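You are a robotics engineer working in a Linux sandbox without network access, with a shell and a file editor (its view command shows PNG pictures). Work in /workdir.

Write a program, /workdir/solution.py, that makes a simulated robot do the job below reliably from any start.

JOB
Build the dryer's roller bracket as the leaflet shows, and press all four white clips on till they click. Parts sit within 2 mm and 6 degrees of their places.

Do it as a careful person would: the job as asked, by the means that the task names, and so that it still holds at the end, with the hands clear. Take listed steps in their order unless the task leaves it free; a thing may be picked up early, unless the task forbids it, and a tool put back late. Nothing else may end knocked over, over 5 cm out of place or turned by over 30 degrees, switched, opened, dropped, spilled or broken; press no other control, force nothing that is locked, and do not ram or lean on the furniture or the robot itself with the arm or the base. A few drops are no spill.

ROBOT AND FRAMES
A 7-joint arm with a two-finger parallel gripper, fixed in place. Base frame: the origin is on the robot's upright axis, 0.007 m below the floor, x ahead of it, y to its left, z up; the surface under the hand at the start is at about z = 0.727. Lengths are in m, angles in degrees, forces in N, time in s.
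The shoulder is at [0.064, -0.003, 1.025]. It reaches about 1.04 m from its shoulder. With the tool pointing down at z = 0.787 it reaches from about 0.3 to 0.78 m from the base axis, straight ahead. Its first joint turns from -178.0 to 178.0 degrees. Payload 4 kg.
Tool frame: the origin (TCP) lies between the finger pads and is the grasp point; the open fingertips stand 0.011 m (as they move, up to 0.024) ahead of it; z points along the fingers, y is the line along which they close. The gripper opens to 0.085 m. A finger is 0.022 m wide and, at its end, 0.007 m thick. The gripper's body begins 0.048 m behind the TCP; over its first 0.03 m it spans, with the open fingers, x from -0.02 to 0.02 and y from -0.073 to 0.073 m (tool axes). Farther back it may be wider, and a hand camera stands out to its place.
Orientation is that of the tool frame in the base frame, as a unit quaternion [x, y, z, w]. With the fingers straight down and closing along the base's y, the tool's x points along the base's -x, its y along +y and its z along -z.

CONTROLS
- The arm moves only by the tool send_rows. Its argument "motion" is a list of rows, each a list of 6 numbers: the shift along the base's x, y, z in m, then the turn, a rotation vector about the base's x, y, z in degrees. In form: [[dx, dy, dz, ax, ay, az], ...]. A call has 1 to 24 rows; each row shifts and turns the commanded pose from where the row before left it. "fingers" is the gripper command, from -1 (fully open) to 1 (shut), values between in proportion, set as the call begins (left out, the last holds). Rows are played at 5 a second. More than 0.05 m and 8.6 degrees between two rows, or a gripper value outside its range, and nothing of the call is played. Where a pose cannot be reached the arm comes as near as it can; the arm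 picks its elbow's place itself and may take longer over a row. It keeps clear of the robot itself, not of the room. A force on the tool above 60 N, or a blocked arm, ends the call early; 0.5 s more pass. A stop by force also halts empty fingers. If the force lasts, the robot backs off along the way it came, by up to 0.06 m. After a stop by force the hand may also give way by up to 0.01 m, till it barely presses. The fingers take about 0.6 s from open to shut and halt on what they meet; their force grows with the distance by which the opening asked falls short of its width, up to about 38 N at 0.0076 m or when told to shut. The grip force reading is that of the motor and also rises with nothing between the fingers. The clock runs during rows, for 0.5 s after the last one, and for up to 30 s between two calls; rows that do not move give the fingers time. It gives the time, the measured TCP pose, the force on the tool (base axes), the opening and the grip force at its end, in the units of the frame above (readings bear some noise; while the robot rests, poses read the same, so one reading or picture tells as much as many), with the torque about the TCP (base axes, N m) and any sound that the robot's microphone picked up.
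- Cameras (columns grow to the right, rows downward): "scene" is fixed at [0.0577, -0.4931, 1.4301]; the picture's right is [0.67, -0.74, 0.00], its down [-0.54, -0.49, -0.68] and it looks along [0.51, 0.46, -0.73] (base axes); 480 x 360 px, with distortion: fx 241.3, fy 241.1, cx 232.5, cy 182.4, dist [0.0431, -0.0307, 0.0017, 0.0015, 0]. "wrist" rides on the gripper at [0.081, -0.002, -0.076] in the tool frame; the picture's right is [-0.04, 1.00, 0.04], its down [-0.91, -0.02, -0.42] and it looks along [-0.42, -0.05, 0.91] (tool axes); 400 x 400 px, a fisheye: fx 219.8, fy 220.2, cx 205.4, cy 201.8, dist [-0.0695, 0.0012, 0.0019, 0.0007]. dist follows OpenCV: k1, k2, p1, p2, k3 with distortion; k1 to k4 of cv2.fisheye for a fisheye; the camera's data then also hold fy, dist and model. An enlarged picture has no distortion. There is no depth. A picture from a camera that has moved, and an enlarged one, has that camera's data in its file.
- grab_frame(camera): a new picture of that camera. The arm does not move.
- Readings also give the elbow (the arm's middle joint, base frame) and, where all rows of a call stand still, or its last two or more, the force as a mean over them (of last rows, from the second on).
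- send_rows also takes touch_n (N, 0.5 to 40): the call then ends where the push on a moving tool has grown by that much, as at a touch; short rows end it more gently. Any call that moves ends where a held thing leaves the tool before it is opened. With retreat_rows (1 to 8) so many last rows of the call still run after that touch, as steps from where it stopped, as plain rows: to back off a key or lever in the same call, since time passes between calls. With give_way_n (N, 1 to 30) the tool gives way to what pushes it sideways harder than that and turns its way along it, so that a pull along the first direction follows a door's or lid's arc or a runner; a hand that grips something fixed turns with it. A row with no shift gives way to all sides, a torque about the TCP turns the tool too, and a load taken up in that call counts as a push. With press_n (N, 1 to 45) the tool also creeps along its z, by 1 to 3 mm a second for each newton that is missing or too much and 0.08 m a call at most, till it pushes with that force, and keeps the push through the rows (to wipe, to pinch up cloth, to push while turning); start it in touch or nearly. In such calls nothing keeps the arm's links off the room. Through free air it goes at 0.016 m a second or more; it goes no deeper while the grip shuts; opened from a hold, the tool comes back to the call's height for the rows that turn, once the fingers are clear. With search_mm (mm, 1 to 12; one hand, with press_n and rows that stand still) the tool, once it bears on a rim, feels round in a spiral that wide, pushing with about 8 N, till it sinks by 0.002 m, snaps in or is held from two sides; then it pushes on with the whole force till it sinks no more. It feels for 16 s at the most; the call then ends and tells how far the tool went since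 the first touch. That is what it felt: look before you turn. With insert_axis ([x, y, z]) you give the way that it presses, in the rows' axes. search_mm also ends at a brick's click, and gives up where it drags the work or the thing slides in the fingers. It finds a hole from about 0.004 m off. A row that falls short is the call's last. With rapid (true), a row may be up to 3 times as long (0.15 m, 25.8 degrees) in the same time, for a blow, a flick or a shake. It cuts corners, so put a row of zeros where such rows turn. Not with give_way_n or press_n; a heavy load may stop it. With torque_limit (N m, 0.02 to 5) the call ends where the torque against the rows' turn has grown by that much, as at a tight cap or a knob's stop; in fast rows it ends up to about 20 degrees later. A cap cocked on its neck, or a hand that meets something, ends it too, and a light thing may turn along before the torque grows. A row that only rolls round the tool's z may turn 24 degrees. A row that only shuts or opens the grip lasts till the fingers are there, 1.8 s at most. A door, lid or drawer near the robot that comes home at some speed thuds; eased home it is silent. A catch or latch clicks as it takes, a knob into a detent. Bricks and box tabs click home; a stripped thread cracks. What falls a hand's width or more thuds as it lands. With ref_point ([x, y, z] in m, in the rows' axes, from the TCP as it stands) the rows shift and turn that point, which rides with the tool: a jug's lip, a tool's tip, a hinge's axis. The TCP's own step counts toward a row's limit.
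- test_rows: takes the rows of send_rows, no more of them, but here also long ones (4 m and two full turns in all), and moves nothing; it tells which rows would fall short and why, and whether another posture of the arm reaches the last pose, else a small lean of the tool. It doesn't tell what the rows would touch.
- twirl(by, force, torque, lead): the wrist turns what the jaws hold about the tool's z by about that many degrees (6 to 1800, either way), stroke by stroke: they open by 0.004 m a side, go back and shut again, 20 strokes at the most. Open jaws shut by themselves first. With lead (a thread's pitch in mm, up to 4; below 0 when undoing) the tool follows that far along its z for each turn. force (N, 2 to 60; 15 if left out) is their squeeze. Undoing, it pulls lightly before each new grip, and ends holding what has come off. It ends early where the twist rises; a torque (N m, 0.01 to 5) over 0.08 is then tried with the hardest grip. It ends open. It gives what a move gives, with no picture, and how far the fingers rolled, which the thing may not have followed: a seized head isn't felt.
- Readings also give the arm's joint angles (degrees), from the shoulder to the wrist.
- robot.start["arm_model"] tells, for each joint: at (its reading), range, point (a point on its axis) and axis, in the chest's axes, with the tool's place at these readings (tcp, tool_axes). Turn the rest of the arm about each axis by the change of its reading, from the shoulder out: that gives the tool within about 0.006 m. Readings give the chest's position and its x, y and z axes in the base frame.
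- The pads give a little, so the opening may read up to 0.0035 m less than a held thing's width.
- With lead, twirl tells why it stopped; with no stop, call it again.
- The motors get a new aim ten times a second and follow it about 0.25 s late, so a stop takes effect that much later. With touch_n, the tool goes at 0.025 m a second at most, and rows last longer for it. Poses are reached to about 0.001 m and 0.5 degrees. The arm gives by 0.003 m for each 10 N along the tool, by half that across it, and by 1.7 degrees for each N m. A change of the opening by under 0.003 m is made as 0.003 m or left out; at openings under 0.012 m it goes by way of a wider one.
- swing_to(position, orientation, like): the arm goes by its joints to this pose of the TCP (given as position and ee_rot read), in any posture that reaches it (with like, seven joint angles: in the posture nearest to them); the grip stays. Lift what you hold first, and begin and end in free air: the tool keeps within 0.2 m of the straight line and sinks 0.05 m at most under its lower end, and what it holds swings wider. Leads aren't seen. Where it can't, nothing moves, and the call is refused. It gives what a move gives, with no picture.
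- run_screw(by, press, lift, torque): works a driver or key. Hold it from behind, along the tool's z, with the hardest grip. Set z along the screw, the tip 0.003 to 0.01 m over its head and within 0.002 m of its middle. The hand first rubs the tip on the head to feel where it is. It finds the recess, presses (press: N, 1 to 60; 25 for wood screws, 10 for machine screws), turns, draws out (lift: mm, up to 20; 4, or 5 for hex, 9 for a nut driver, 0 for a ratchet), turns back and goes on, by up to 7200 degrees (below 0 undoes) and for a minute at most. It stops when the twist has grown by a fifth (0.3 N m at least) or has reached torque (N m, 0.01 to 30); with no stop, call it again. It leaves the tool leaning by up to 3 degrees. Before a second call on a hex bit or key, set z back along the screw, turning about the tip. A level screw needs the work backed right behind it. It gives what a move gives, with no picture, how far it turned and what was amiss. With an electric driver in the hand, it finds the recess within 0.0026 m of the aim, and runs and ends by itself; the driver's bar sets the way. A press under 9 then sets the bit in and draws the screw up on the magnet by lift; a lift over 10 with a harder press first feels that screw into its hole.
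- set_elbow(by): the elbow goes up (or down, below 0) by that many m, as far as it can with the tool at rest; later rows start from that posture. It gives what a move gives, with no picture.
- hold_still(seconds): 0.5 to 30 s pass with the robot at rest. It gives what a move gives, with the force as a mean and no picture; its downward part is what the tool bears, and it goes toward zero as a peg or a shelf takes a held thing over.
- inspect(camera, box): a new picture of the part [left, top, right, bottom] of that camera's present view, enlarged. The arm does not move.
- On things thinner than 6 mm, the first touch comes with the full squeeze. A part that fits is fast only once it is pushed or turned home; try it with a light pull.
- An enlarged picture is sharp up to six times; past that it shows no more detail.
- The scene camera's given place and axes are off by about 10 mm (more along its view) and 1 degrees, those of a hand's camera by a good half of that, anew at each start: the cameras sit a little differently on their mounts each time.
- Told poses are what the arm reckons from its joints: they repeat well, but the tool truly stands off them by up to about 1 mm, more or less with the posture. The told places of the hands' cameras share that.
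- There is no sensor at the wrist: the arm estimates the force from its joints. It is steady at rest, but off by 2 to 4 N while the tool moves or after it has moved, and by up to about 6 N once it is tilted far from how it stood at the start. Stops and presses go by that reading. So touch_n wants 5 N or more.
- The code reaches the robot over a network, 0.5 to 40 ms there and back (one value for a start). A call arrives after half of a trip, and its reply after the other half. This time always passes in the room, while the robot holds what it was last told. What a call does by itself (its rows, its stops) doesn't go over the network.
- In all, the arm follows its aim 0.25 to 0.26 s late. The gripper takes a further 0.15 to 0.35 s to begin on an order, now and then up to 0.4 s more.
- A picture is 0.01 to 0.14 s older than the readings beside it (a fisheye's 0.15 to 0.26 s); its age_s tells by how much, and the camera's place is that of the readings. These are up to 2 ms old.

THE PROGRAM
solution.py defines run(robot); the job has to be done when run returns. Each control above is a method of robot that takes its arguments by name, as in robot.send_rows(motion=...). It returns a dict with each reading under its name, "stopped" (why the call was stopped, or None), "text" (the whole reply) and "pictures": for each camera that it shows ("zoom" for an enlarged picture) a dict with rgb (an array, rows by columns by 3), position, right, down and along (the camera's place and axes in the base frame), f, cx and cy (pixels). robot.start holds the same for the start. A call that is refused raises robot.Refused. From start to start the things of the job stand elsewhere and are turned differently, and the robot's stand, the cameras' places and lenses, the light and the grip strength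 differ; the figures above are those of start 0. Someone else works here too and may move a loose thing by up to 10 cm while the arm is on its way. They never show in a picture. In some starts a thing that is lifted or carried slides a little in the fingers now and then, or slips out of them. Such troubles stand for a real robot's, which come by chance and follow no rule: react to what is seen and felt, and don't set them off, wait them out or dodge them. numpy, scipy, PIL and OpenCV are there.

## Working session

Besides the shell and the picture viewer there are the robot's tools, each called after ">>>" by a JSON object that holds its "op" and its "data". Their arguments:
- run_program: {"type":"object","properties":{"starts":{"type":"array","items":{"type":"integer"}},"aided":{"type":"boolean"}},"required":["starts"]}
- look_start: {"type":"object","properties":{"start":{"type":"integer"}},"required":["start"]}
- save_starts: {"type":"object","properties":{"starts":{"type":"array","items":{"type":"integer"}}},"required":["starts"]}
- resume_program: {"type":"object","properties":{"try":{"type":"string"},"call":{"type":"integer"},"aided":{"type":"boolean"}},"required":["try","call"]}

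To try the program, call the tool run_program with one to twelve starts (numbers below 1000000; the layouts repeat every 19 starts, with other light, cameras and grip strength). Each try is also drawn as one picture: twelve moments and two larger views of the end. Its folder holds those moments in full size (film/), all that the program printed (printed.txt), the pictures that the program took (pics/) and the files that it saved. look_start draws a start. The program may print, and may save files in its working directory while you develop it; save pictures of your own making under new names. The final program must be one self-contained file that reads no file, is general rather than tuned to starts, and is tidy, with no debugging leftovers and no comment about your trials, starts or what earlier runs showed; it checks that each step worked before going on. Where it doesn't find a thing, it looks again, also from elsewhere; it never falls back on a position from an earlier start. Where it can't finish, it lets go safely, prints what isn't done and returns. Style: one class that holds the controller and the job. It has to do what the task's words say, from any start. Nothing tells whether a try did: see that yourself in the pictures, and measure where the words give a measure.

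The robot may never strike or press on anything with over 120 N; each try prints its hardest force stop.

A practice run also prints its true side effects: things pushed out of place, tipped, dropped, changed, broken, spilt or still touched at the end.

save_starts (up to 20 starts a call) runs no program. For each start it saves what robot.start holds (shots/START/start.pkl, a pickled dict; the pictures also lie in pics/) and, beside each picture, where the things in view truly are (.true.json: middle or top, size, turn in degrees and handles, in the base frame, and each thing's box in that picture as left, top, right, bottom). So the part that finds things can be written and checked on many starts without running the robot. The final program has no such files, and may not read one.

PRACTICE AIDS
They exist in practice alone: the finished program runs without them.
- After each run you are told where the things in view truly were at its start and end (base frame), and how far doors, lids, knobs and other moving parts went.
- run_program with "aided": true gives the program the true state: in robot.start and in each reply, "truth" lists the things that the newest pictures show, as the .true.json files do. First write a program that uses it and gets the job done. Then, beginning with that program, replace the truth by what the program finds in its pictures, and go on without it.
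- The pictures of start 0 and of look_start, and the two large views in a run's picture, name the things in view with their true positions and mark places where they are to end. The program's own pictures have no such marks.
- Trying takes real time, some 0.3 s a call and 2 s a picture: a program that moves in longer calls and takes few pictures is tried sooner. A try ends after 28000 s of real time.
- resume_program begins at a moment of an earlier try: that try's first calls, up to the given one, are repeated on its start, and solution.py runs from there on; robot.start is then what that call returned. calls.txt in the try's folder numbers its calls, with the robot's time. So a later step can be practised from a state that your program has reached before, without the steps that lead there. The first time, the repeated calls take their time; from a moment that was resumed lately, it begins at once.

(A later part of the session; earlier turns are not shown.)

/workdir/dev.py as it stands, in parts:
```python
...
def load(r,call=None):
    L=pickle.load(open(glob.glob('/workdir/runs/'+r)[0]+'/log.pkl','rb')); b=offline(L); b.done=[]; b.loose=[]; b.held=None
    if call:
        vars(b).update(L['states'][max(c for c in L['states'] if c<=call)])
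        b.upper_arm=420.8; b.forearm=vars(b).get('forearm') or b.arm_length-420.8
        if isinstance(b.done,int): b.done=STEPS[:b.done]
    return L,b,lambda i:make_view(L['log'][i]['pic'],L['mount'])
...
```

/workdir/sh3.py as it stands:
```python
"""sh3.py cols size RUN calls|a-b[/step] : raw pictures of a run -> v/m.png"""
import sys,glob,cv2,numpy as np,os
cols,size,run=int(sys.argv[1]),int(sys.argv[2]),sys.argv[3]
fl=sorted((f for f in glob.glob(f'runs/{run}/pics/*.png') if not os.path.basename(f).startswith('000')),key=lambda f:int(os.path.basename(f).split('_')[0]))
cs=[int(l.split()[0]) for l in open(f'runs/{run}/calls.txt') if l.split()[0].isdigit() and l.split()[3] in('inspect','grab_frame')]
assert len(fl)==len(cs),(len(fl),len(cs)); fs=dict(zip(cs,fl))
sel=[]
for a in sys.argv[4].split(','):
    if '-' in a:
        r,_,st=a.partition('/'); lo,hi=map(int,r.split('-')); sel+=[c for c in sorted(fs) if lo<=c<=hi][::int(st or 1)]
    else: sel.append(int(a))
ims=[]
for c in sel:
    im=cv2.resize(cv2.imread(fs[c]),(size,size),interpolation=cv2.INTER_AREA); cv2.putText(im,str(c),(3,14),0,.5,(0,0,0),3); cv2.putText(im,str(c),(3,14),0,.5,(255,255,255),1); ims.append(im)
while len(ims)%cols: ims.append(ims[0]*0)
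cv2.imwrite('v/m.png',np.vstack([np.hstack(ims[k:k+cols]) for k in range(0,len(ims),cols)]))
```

View /workdir/v/a509.png

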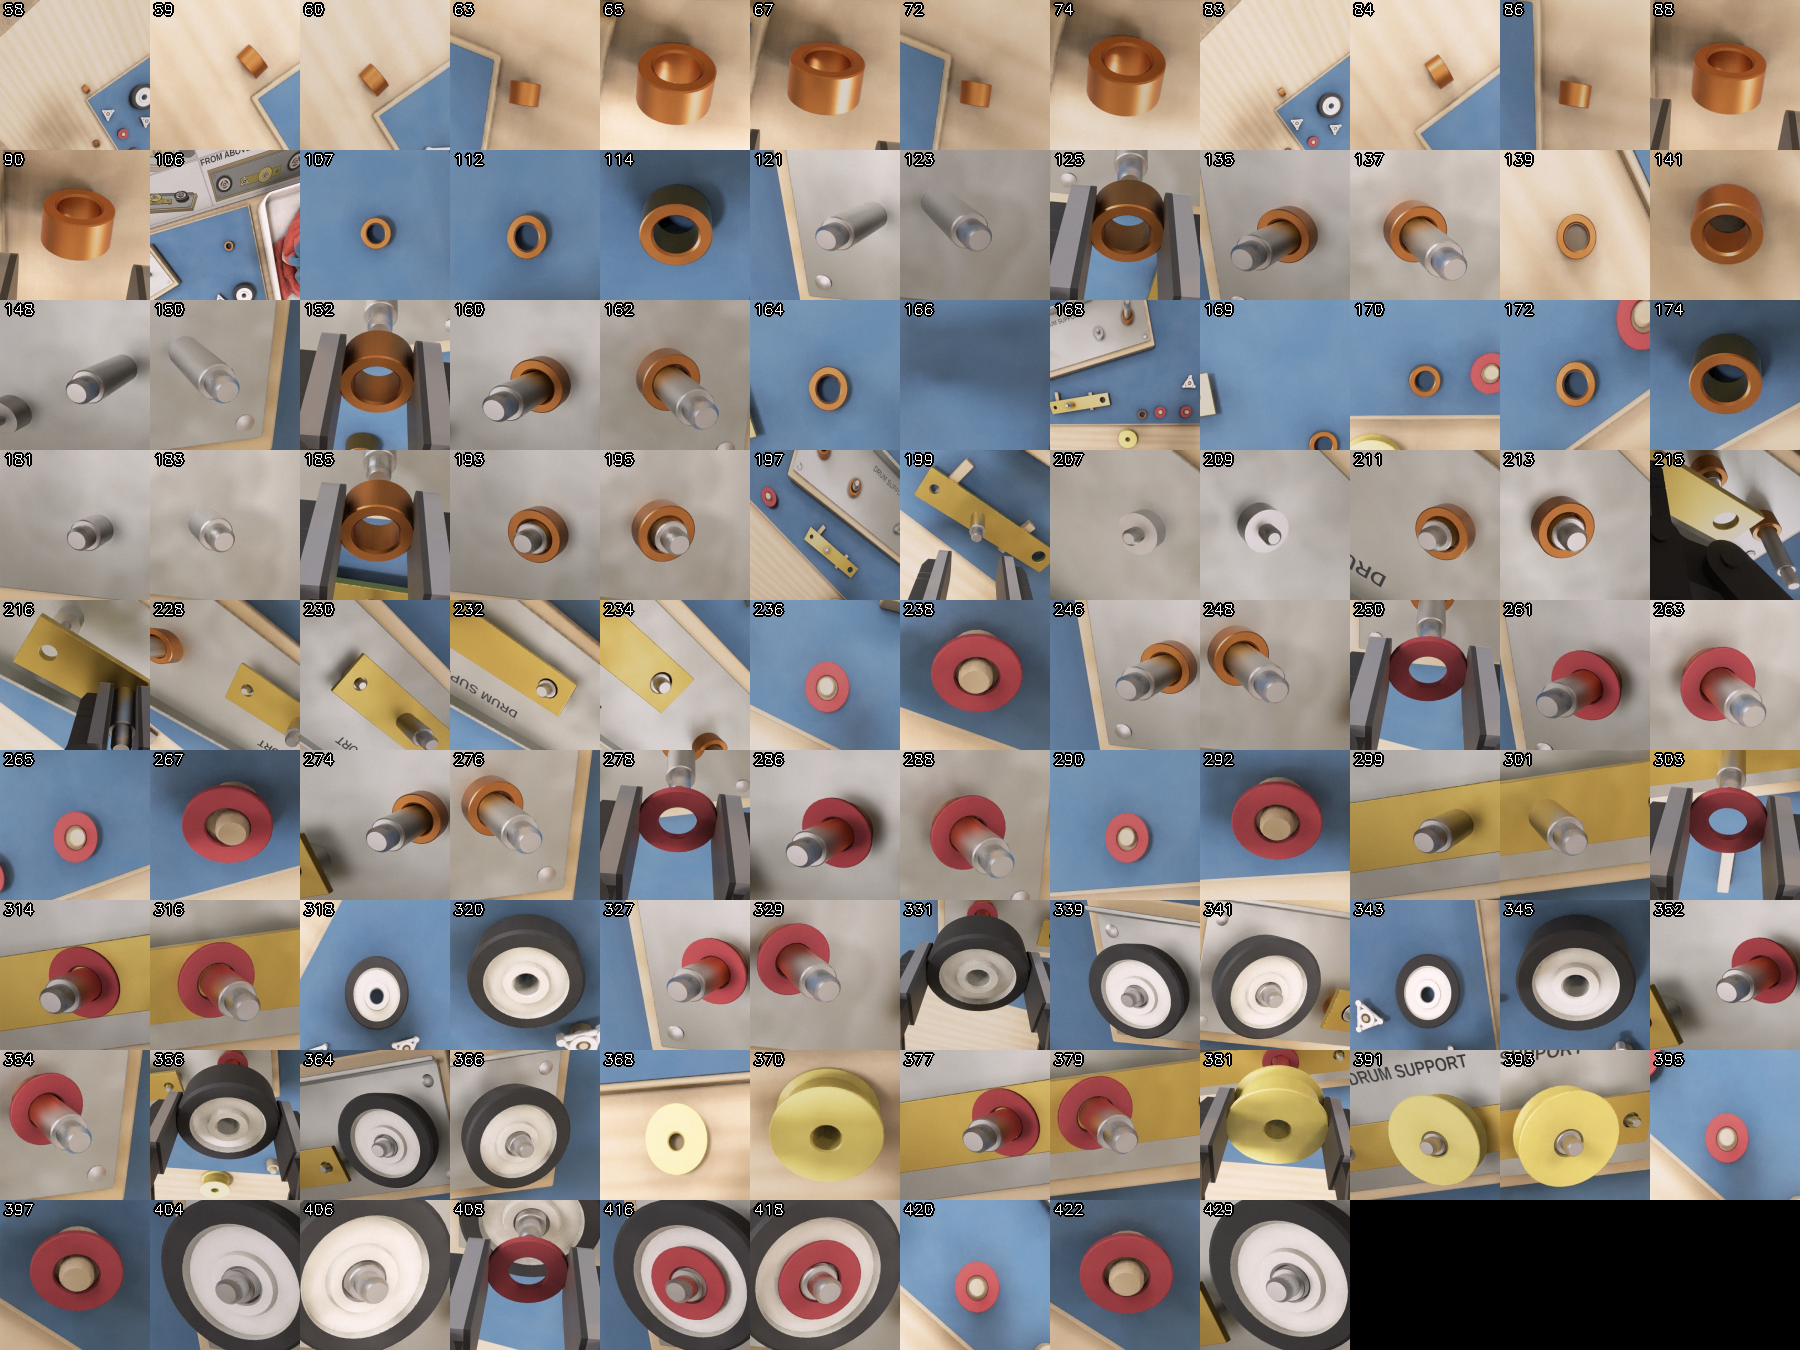

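View /workdir/v/b509.png

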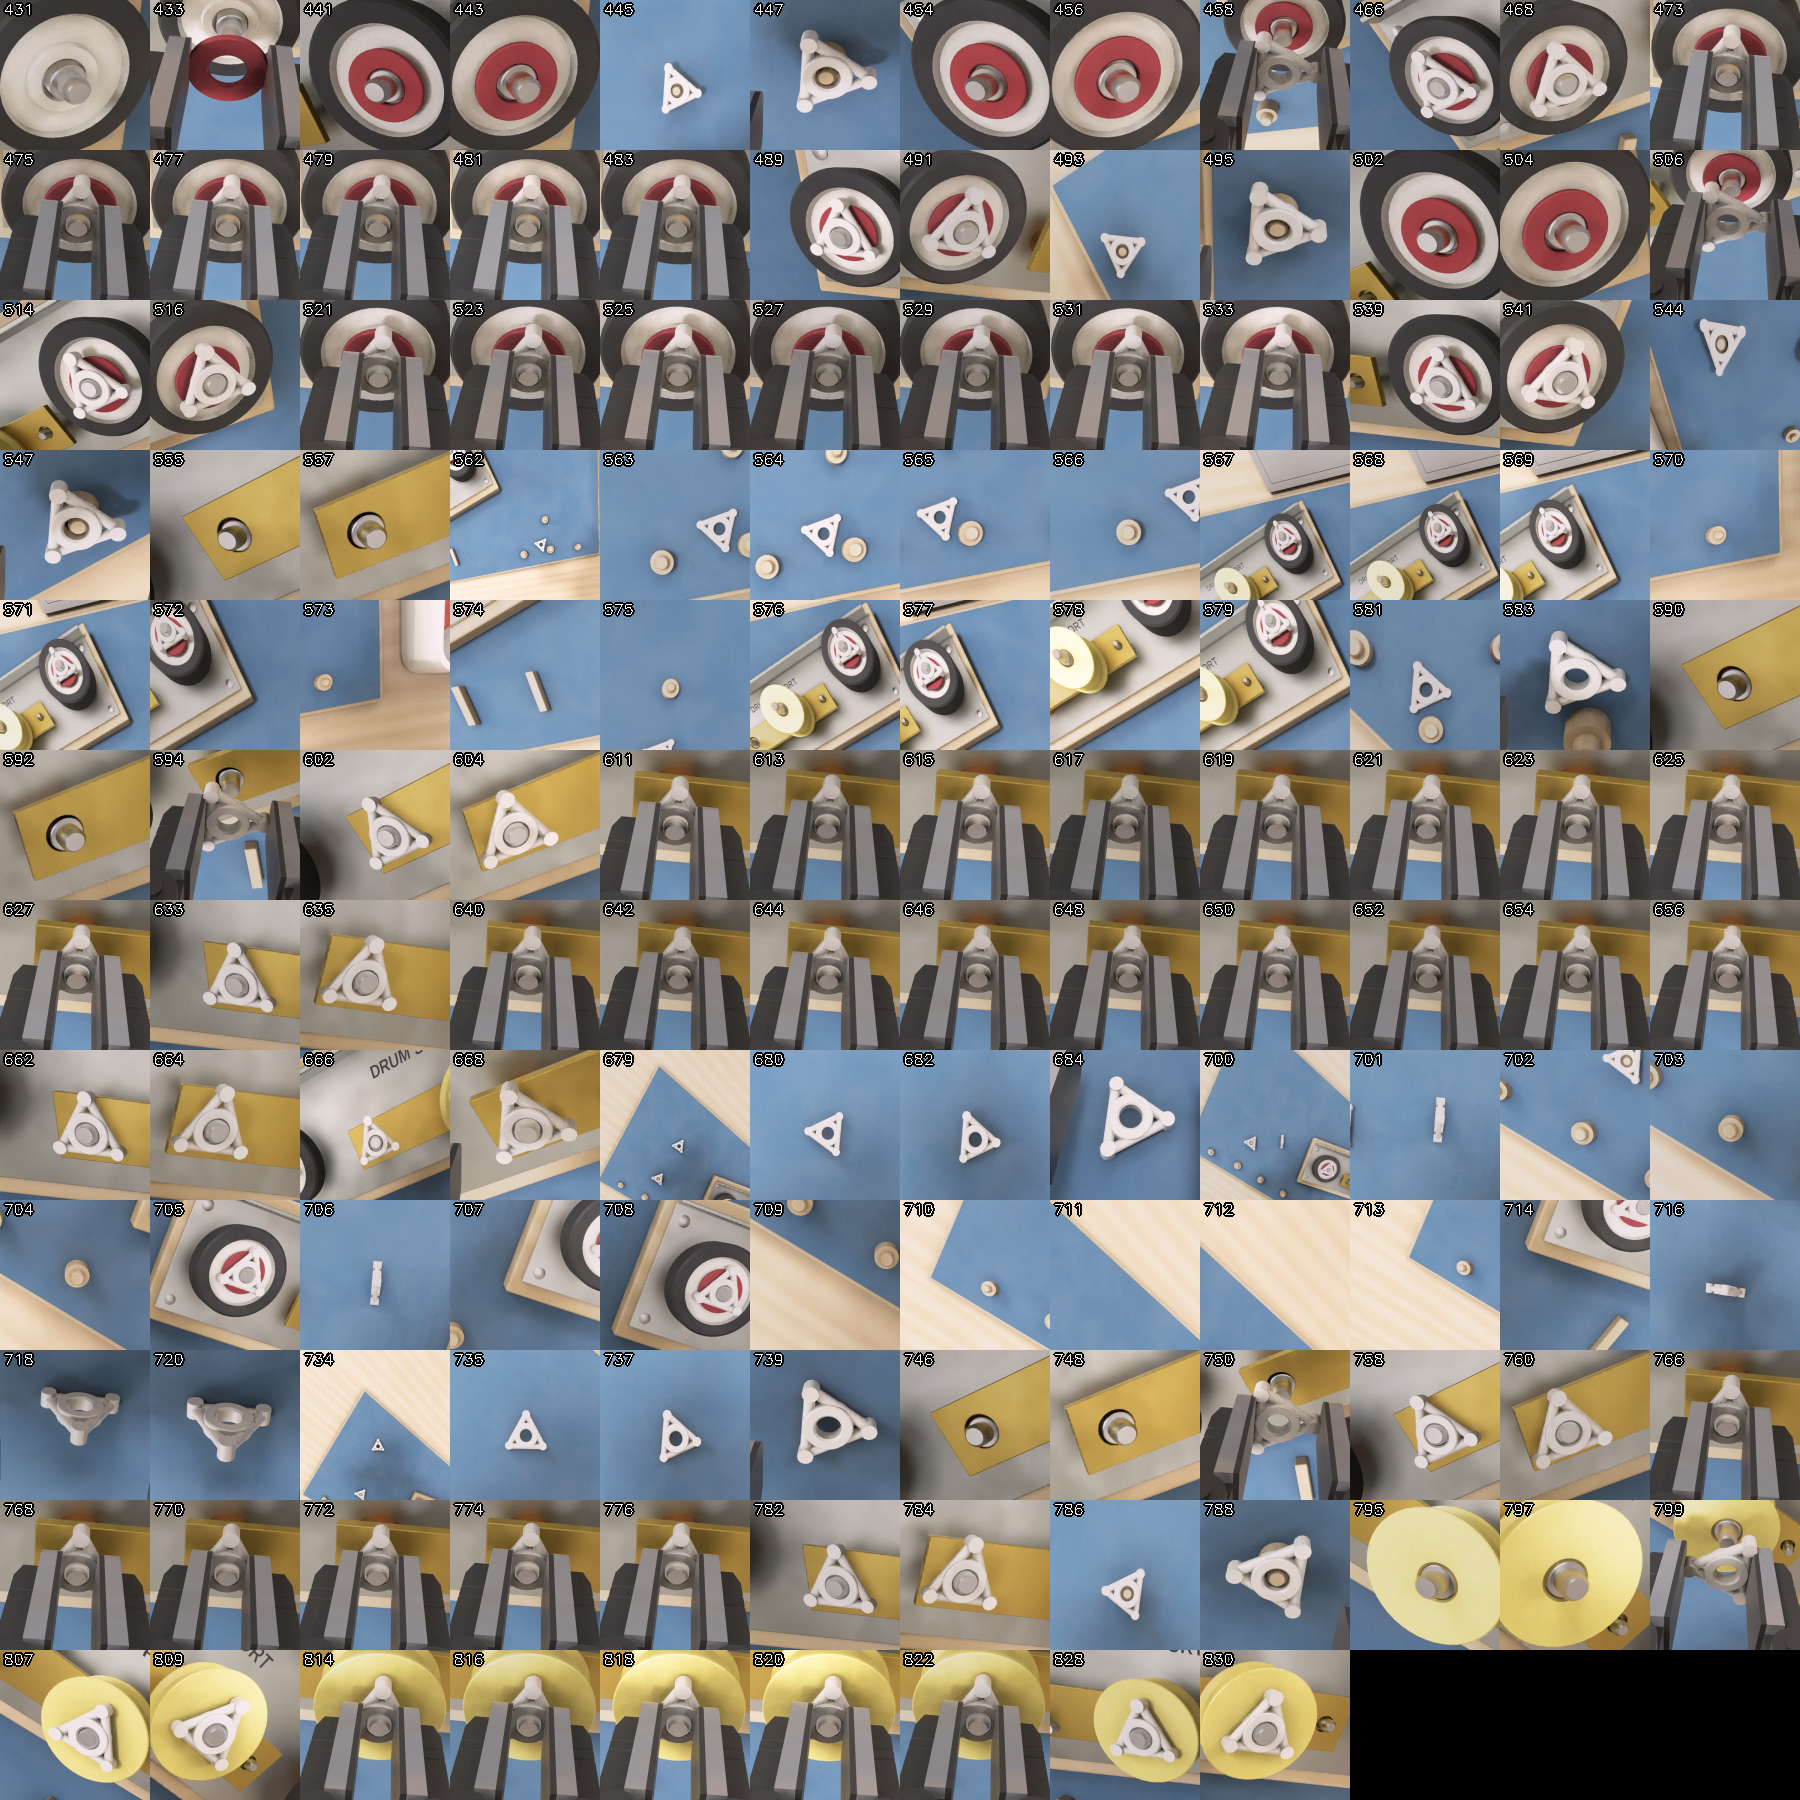

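```bash
cd /workdir && python3 - <<'E'
import glob,os,json,cv2,numpy as np
rows=[]
for d in sorted(glob.glob('runs/059_start50[5-8]'))+sorted(glob.glob('runs/061_*')):
    fl=sorted((f for f in glob.glob(f'{d}/pics/*.png') if not os.path.basename(f).startswith('000')),key=lambda f:int(os.path.basename(f).split('_')[0]))
    cs=[int(l.split()[0]) for l in open(f'{d}/calls.txt') if l.split()[0].isdigit() and l.split()[3] in('inspect','grab_frame')]
    fs=[]
    for f in fl:
        j=json.load(open(f[:-4]+'.json')); w=cv2.imread(f).shape[1]
        fs.append(j.get('f',j.get('fx'))/w)
    wide=[(c,round(x,2)) for c,x in zip(cs,fs) if x<1.15]
    print(d[-3:],len(cs),[c for c,_ in wide if c>44])
E
```

```text
505 190 [46, 48, 107, 116, 147, 447]
506 179 [46, 91, 105, 158, 275]
507 174 [46, 48, 125, 261]
508 178 [46, 48, 126, 250, 319]
509 268 [45, 58, 83, 106, 168, 197, 318, 343, 544, 562, 567, 568, 679, 700, 734]
510 167 [46, 123]
511 166 [45, 47, 49, 133, 244]
512 185 [46, 124, 242, 256, 268, 281, 295, 470, 475, 487, 488]
513 174 [46, 48, 105, 134, 274]
514 167 [45, 47, 49, 127, 145, 154, 156, 158, 160, 237, 250, 262, 275, 290]
515 169 [46, 48, 128]
516 165 [46, 48, 129, 264, 365, 421]
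```

```bash
cd /workdir && for r in 059_start505 059_start506 059_start507 059_start508 061_start512 061_start513; do python3 sh3.py 22 82 $r 46-600 && cp v/m.png v/s_$r.png; done; python3 - <<'E'
import cv2,numpy as np
def st(n,out):
    ims=[]
    for r in n:
        im=cv2.imread(f'v/s_{r}.png'); bar=np.zeros((16,im.shape[1],3),np.uint8); cv2.putText(bar,r,(3,13),0,.5,(0,255,255),1); ims+=[bar,im]
    cv2.imwrite(out,np.vstack(ims))
st(['059_start505','059_start506'],'v/c1.png'); st(['059_start507','059_start508'],'v/c2.png'); st(['061_start512','061_start513'],'v/c3.png')
E
```

```text
(no output)
```

View /workdir/v/c1.png

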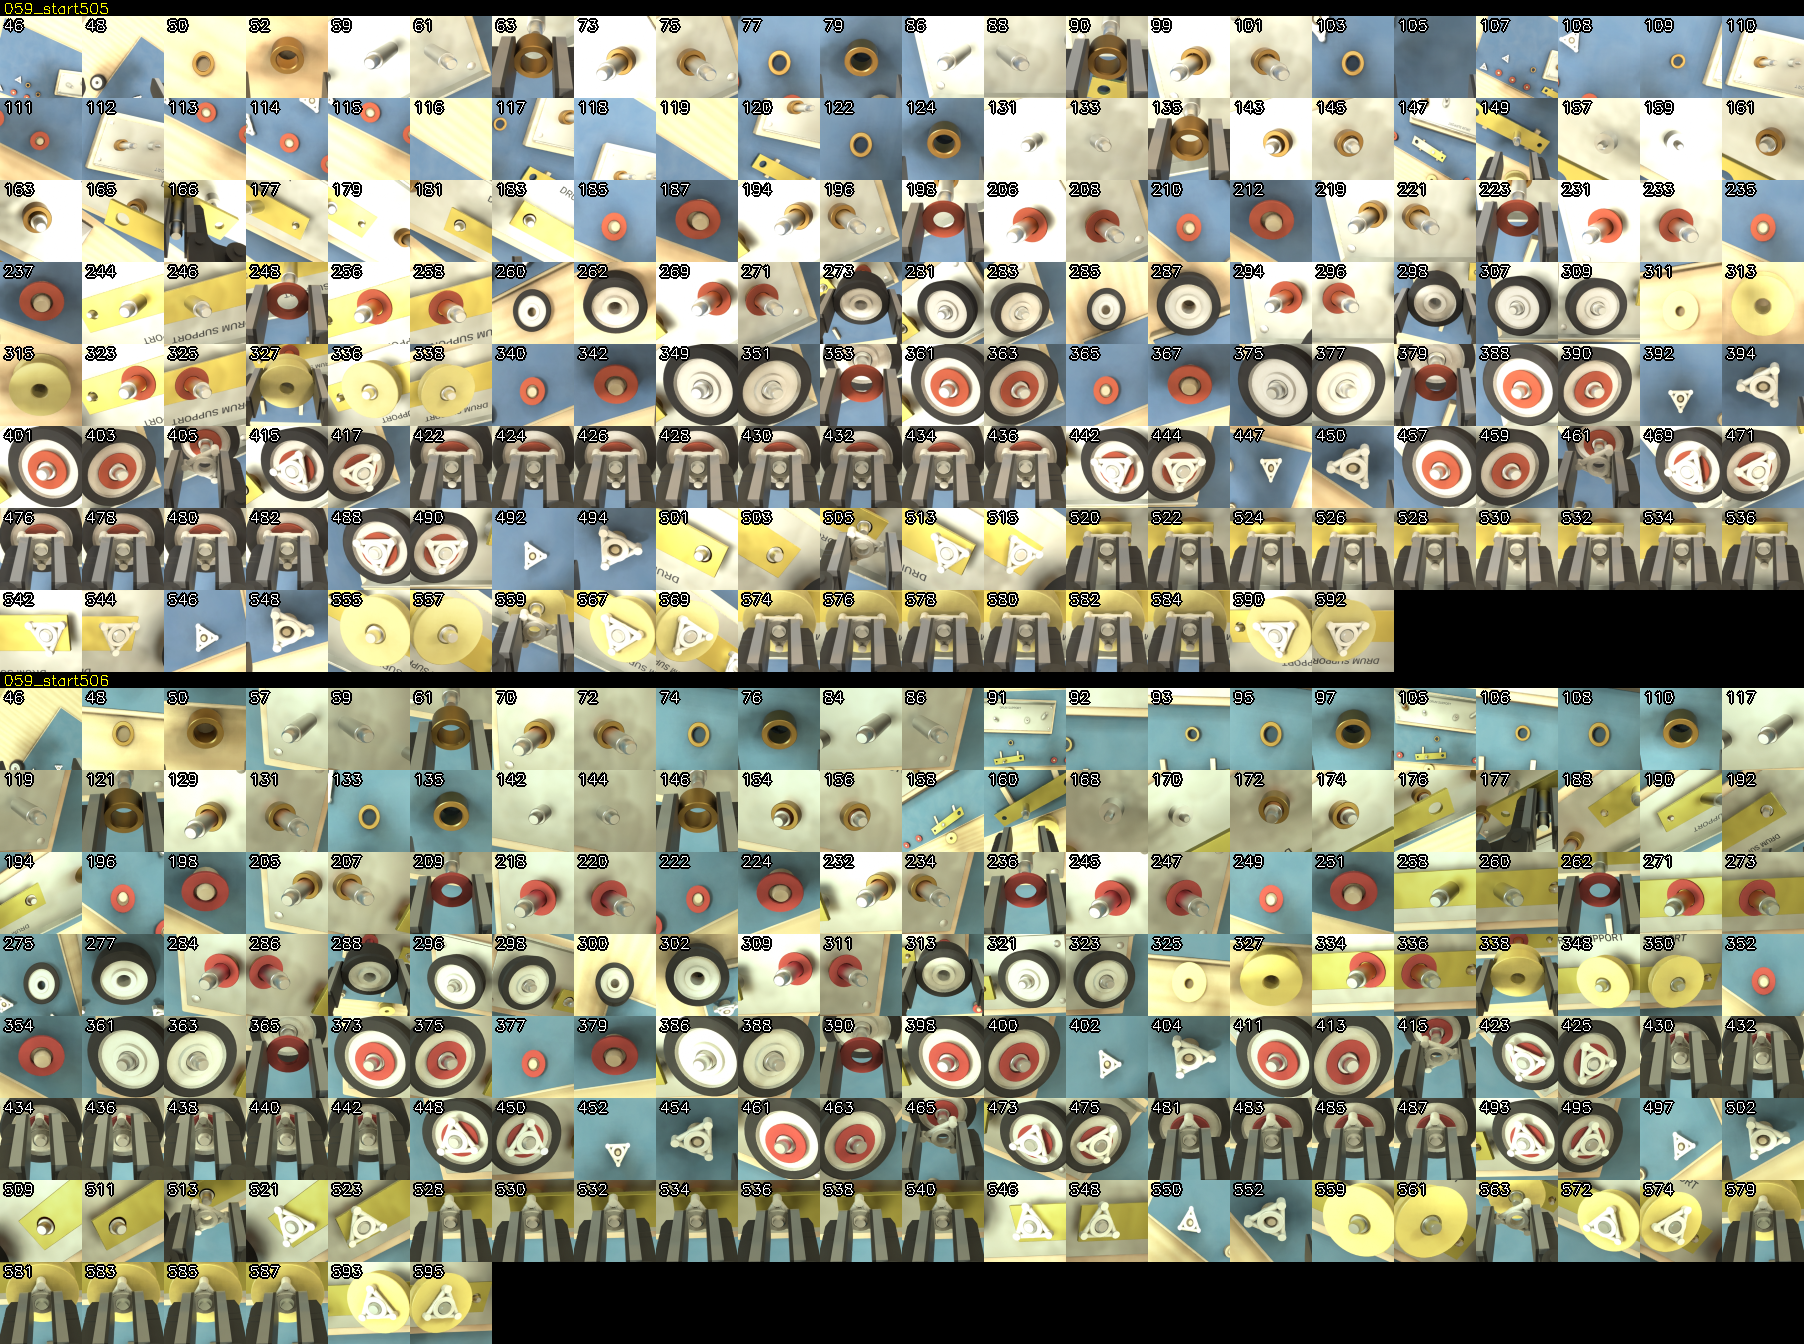

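View /workdir/v/c2.png

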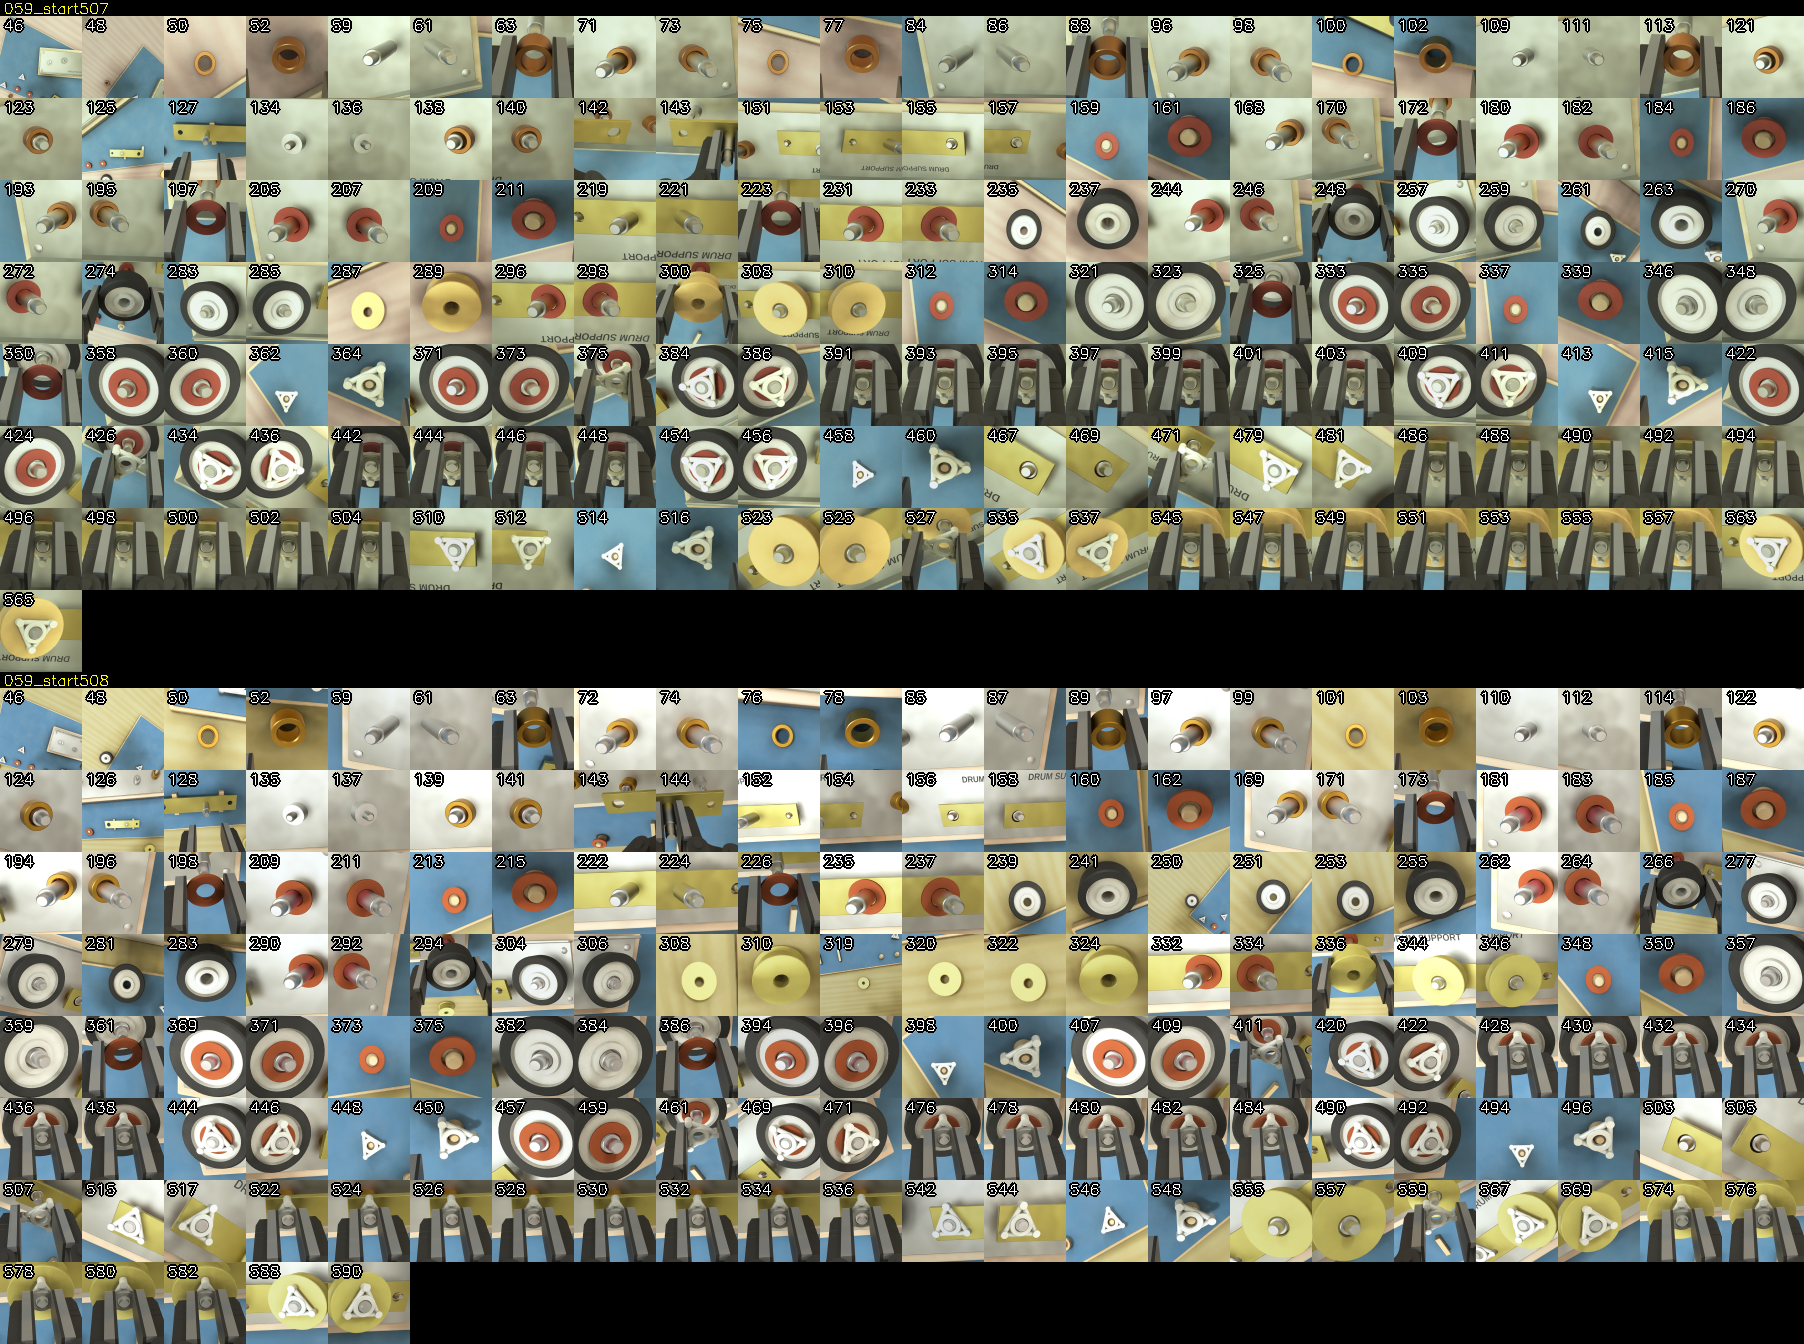

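View /workdir/v/c3.png

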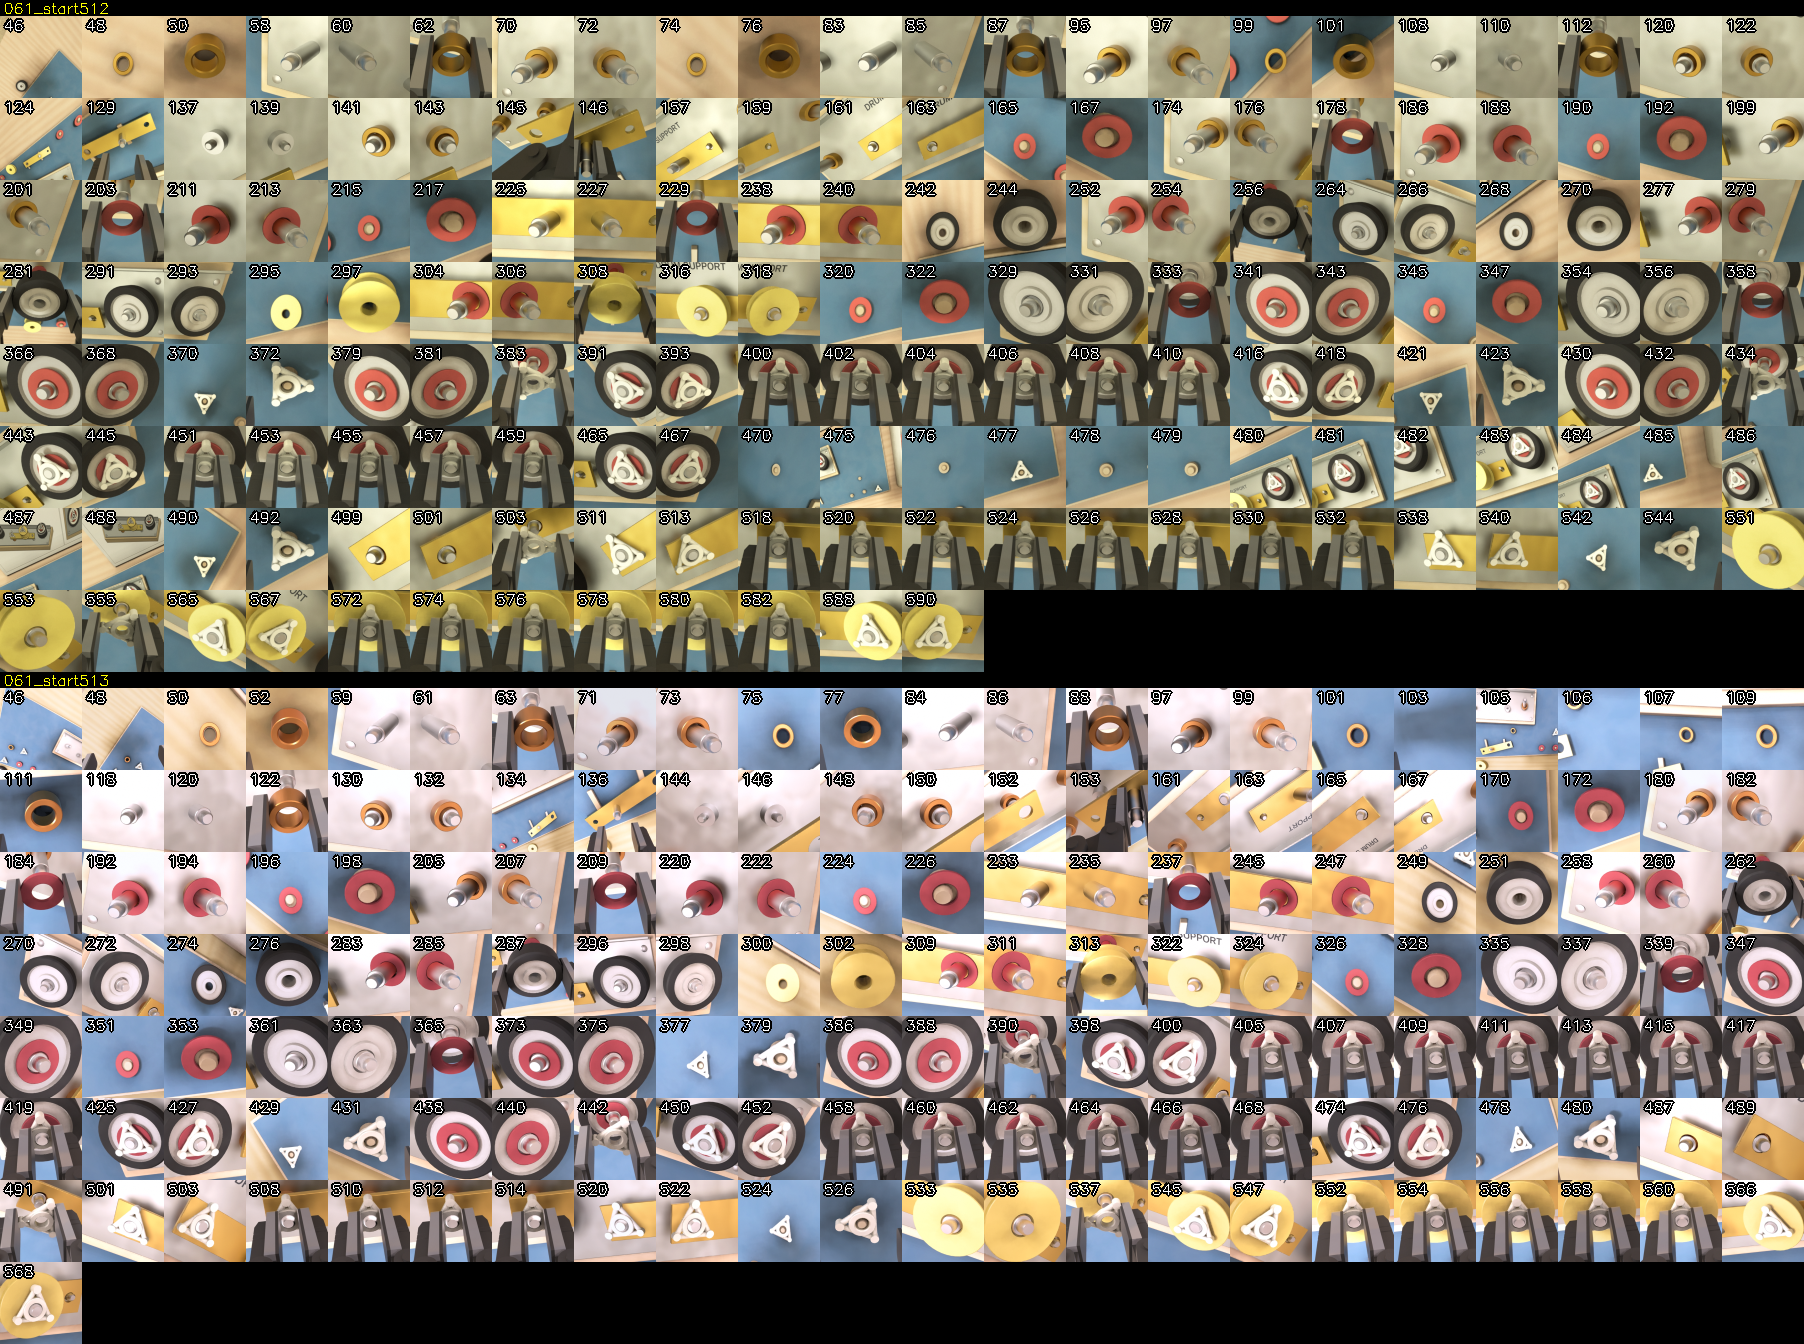

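```bash
cd /workdir && for r in 510 511 514 515 516; do python3 sh3.py 30 62 061_start$r 48-600 && cp v/m.png v/s_$r.png; done; python3 - <<'E'
import cv2,numpy as np
ims=[]
for r in '510 511 514 515 516'.split():
    im=cv2.imread(f'v/s_{r}.png'); bar=np.zeros((16,im.shape[1],3),np.uint8); cv2.putText(bar,r,(3,13),0,.5,(0,255,255),1); ims+=[bar,im]
cv2.imwrite('v/c4.png',np.vstack(ims))
E
cmp solution.py runs/061_start516/solution.py && cmp solution.py runs/059_start505/solution.py && echo "same as tried"
python3 lint.py | grep -v ^kw; awk 'length>120' solution.py | wc -l
grep -nE '^(import|from|class|def) ' solution.py | head -60 | cut -c1-100 | tr '\n' ';'; echo
grep -nE 'truth|DEBUG|[^_.a-z]open\(|imwrite|imread|pickle|np\.load|np\.save|print\(' solution.py | cut -c1-160
```

```text
same as tried
unused fn __init__
undefined {'trouble'}
undefined self. set()
0
9:from collections import namedtuple;10:from functools import cache;11:from itertools import product;12:from types import SimpleNamespace;14:import cv2;15:import numpy as np;16:from scipy import ndimage;17:from scipy.optimize import least_squares;18:from scipy.spatial.transform import Rotation;103:def pose_at(point=(0, 0, 0), yaw=0.0, turn=(0, 0, 0)):;112:def hand_pose(point, yaw, lean=0.0, offset=(0, 0, 0)):;121:def shifted(pose, shift):;125:def carry(pose, points):;130:def local(pose, points):;135:def turn_between(start, end):;139:def heading(vector):;143:def direction(yaw):;147:def tilt_of(pose):;151:def wrap(angle):;155:def norm(vectors):;159:def unit(vectors):;163:def apart(first, second):;168:def free_run(points, way, obstacles):;178:def make_view(picture, mount):;190:def project(view, points):;200:def sample(image, pixels):;206:def in_picture(view, pixels, margin=1):;211:def make_plan(view, pose, half,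 pitch):;223:def mosaic(views, middle, half, pitch):;235:def excess(rgb, more, less):;240:def is_blue(rgb):;244:def redness(rgb):;248:def blobs(plan, mask):;264:def make_shape(scale, rims=(), walls=(), lines=(), tubes=(), blocks=()):;285:def hidden(shape, points, eye):;301:def outline(view, shape, pose):;323:def contrast(rgb):;329:def find_edges(view, image, pose, points, tangents, reach):;356:def edge_errors(edges, pose, scale=1.0):;362:def fit_shape(views, shape, pose, doubt, reaches=(2.0, 1.2, 0.7, 0.5)):;403:def score_of(fit):;407:def edge_field(plan):;416:def match_edges(field, points, tangents):;427:def search_shape(view, shape, poses, radius, pitch):;454:def distinct(matches):;465:def triangulate(views, shape, poses, anchor):;478:def rectangle(half_length, near, far, z):;483:def upright(x, y, radius, bottom, top):;487:def stepped_post(x, y, foot, shoulder, radius=5.95, tip=4.15):;494:def clip_drawing():;505:def joined(*pieces):;511:def make_kit(scale):;539:def over_arm(offsets):;544:def make_part(kind, pose, score):;549:def on_edge(part):;553:def overturned(part):;557:def by_knobs(kind, yaw):;562:def width_at(kind, yaw):;566:def freedom(kind, across, along, tilt):;572:def stances(kind, scale, tipped):;
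1771:            print(f"The clip on the {step.post} has clicked, but was not seen square on its seat.")
1803:            print(f"Stopped: {trouble}.")
1805:        print(f"Not done: the {kind} at the {post}.")
```

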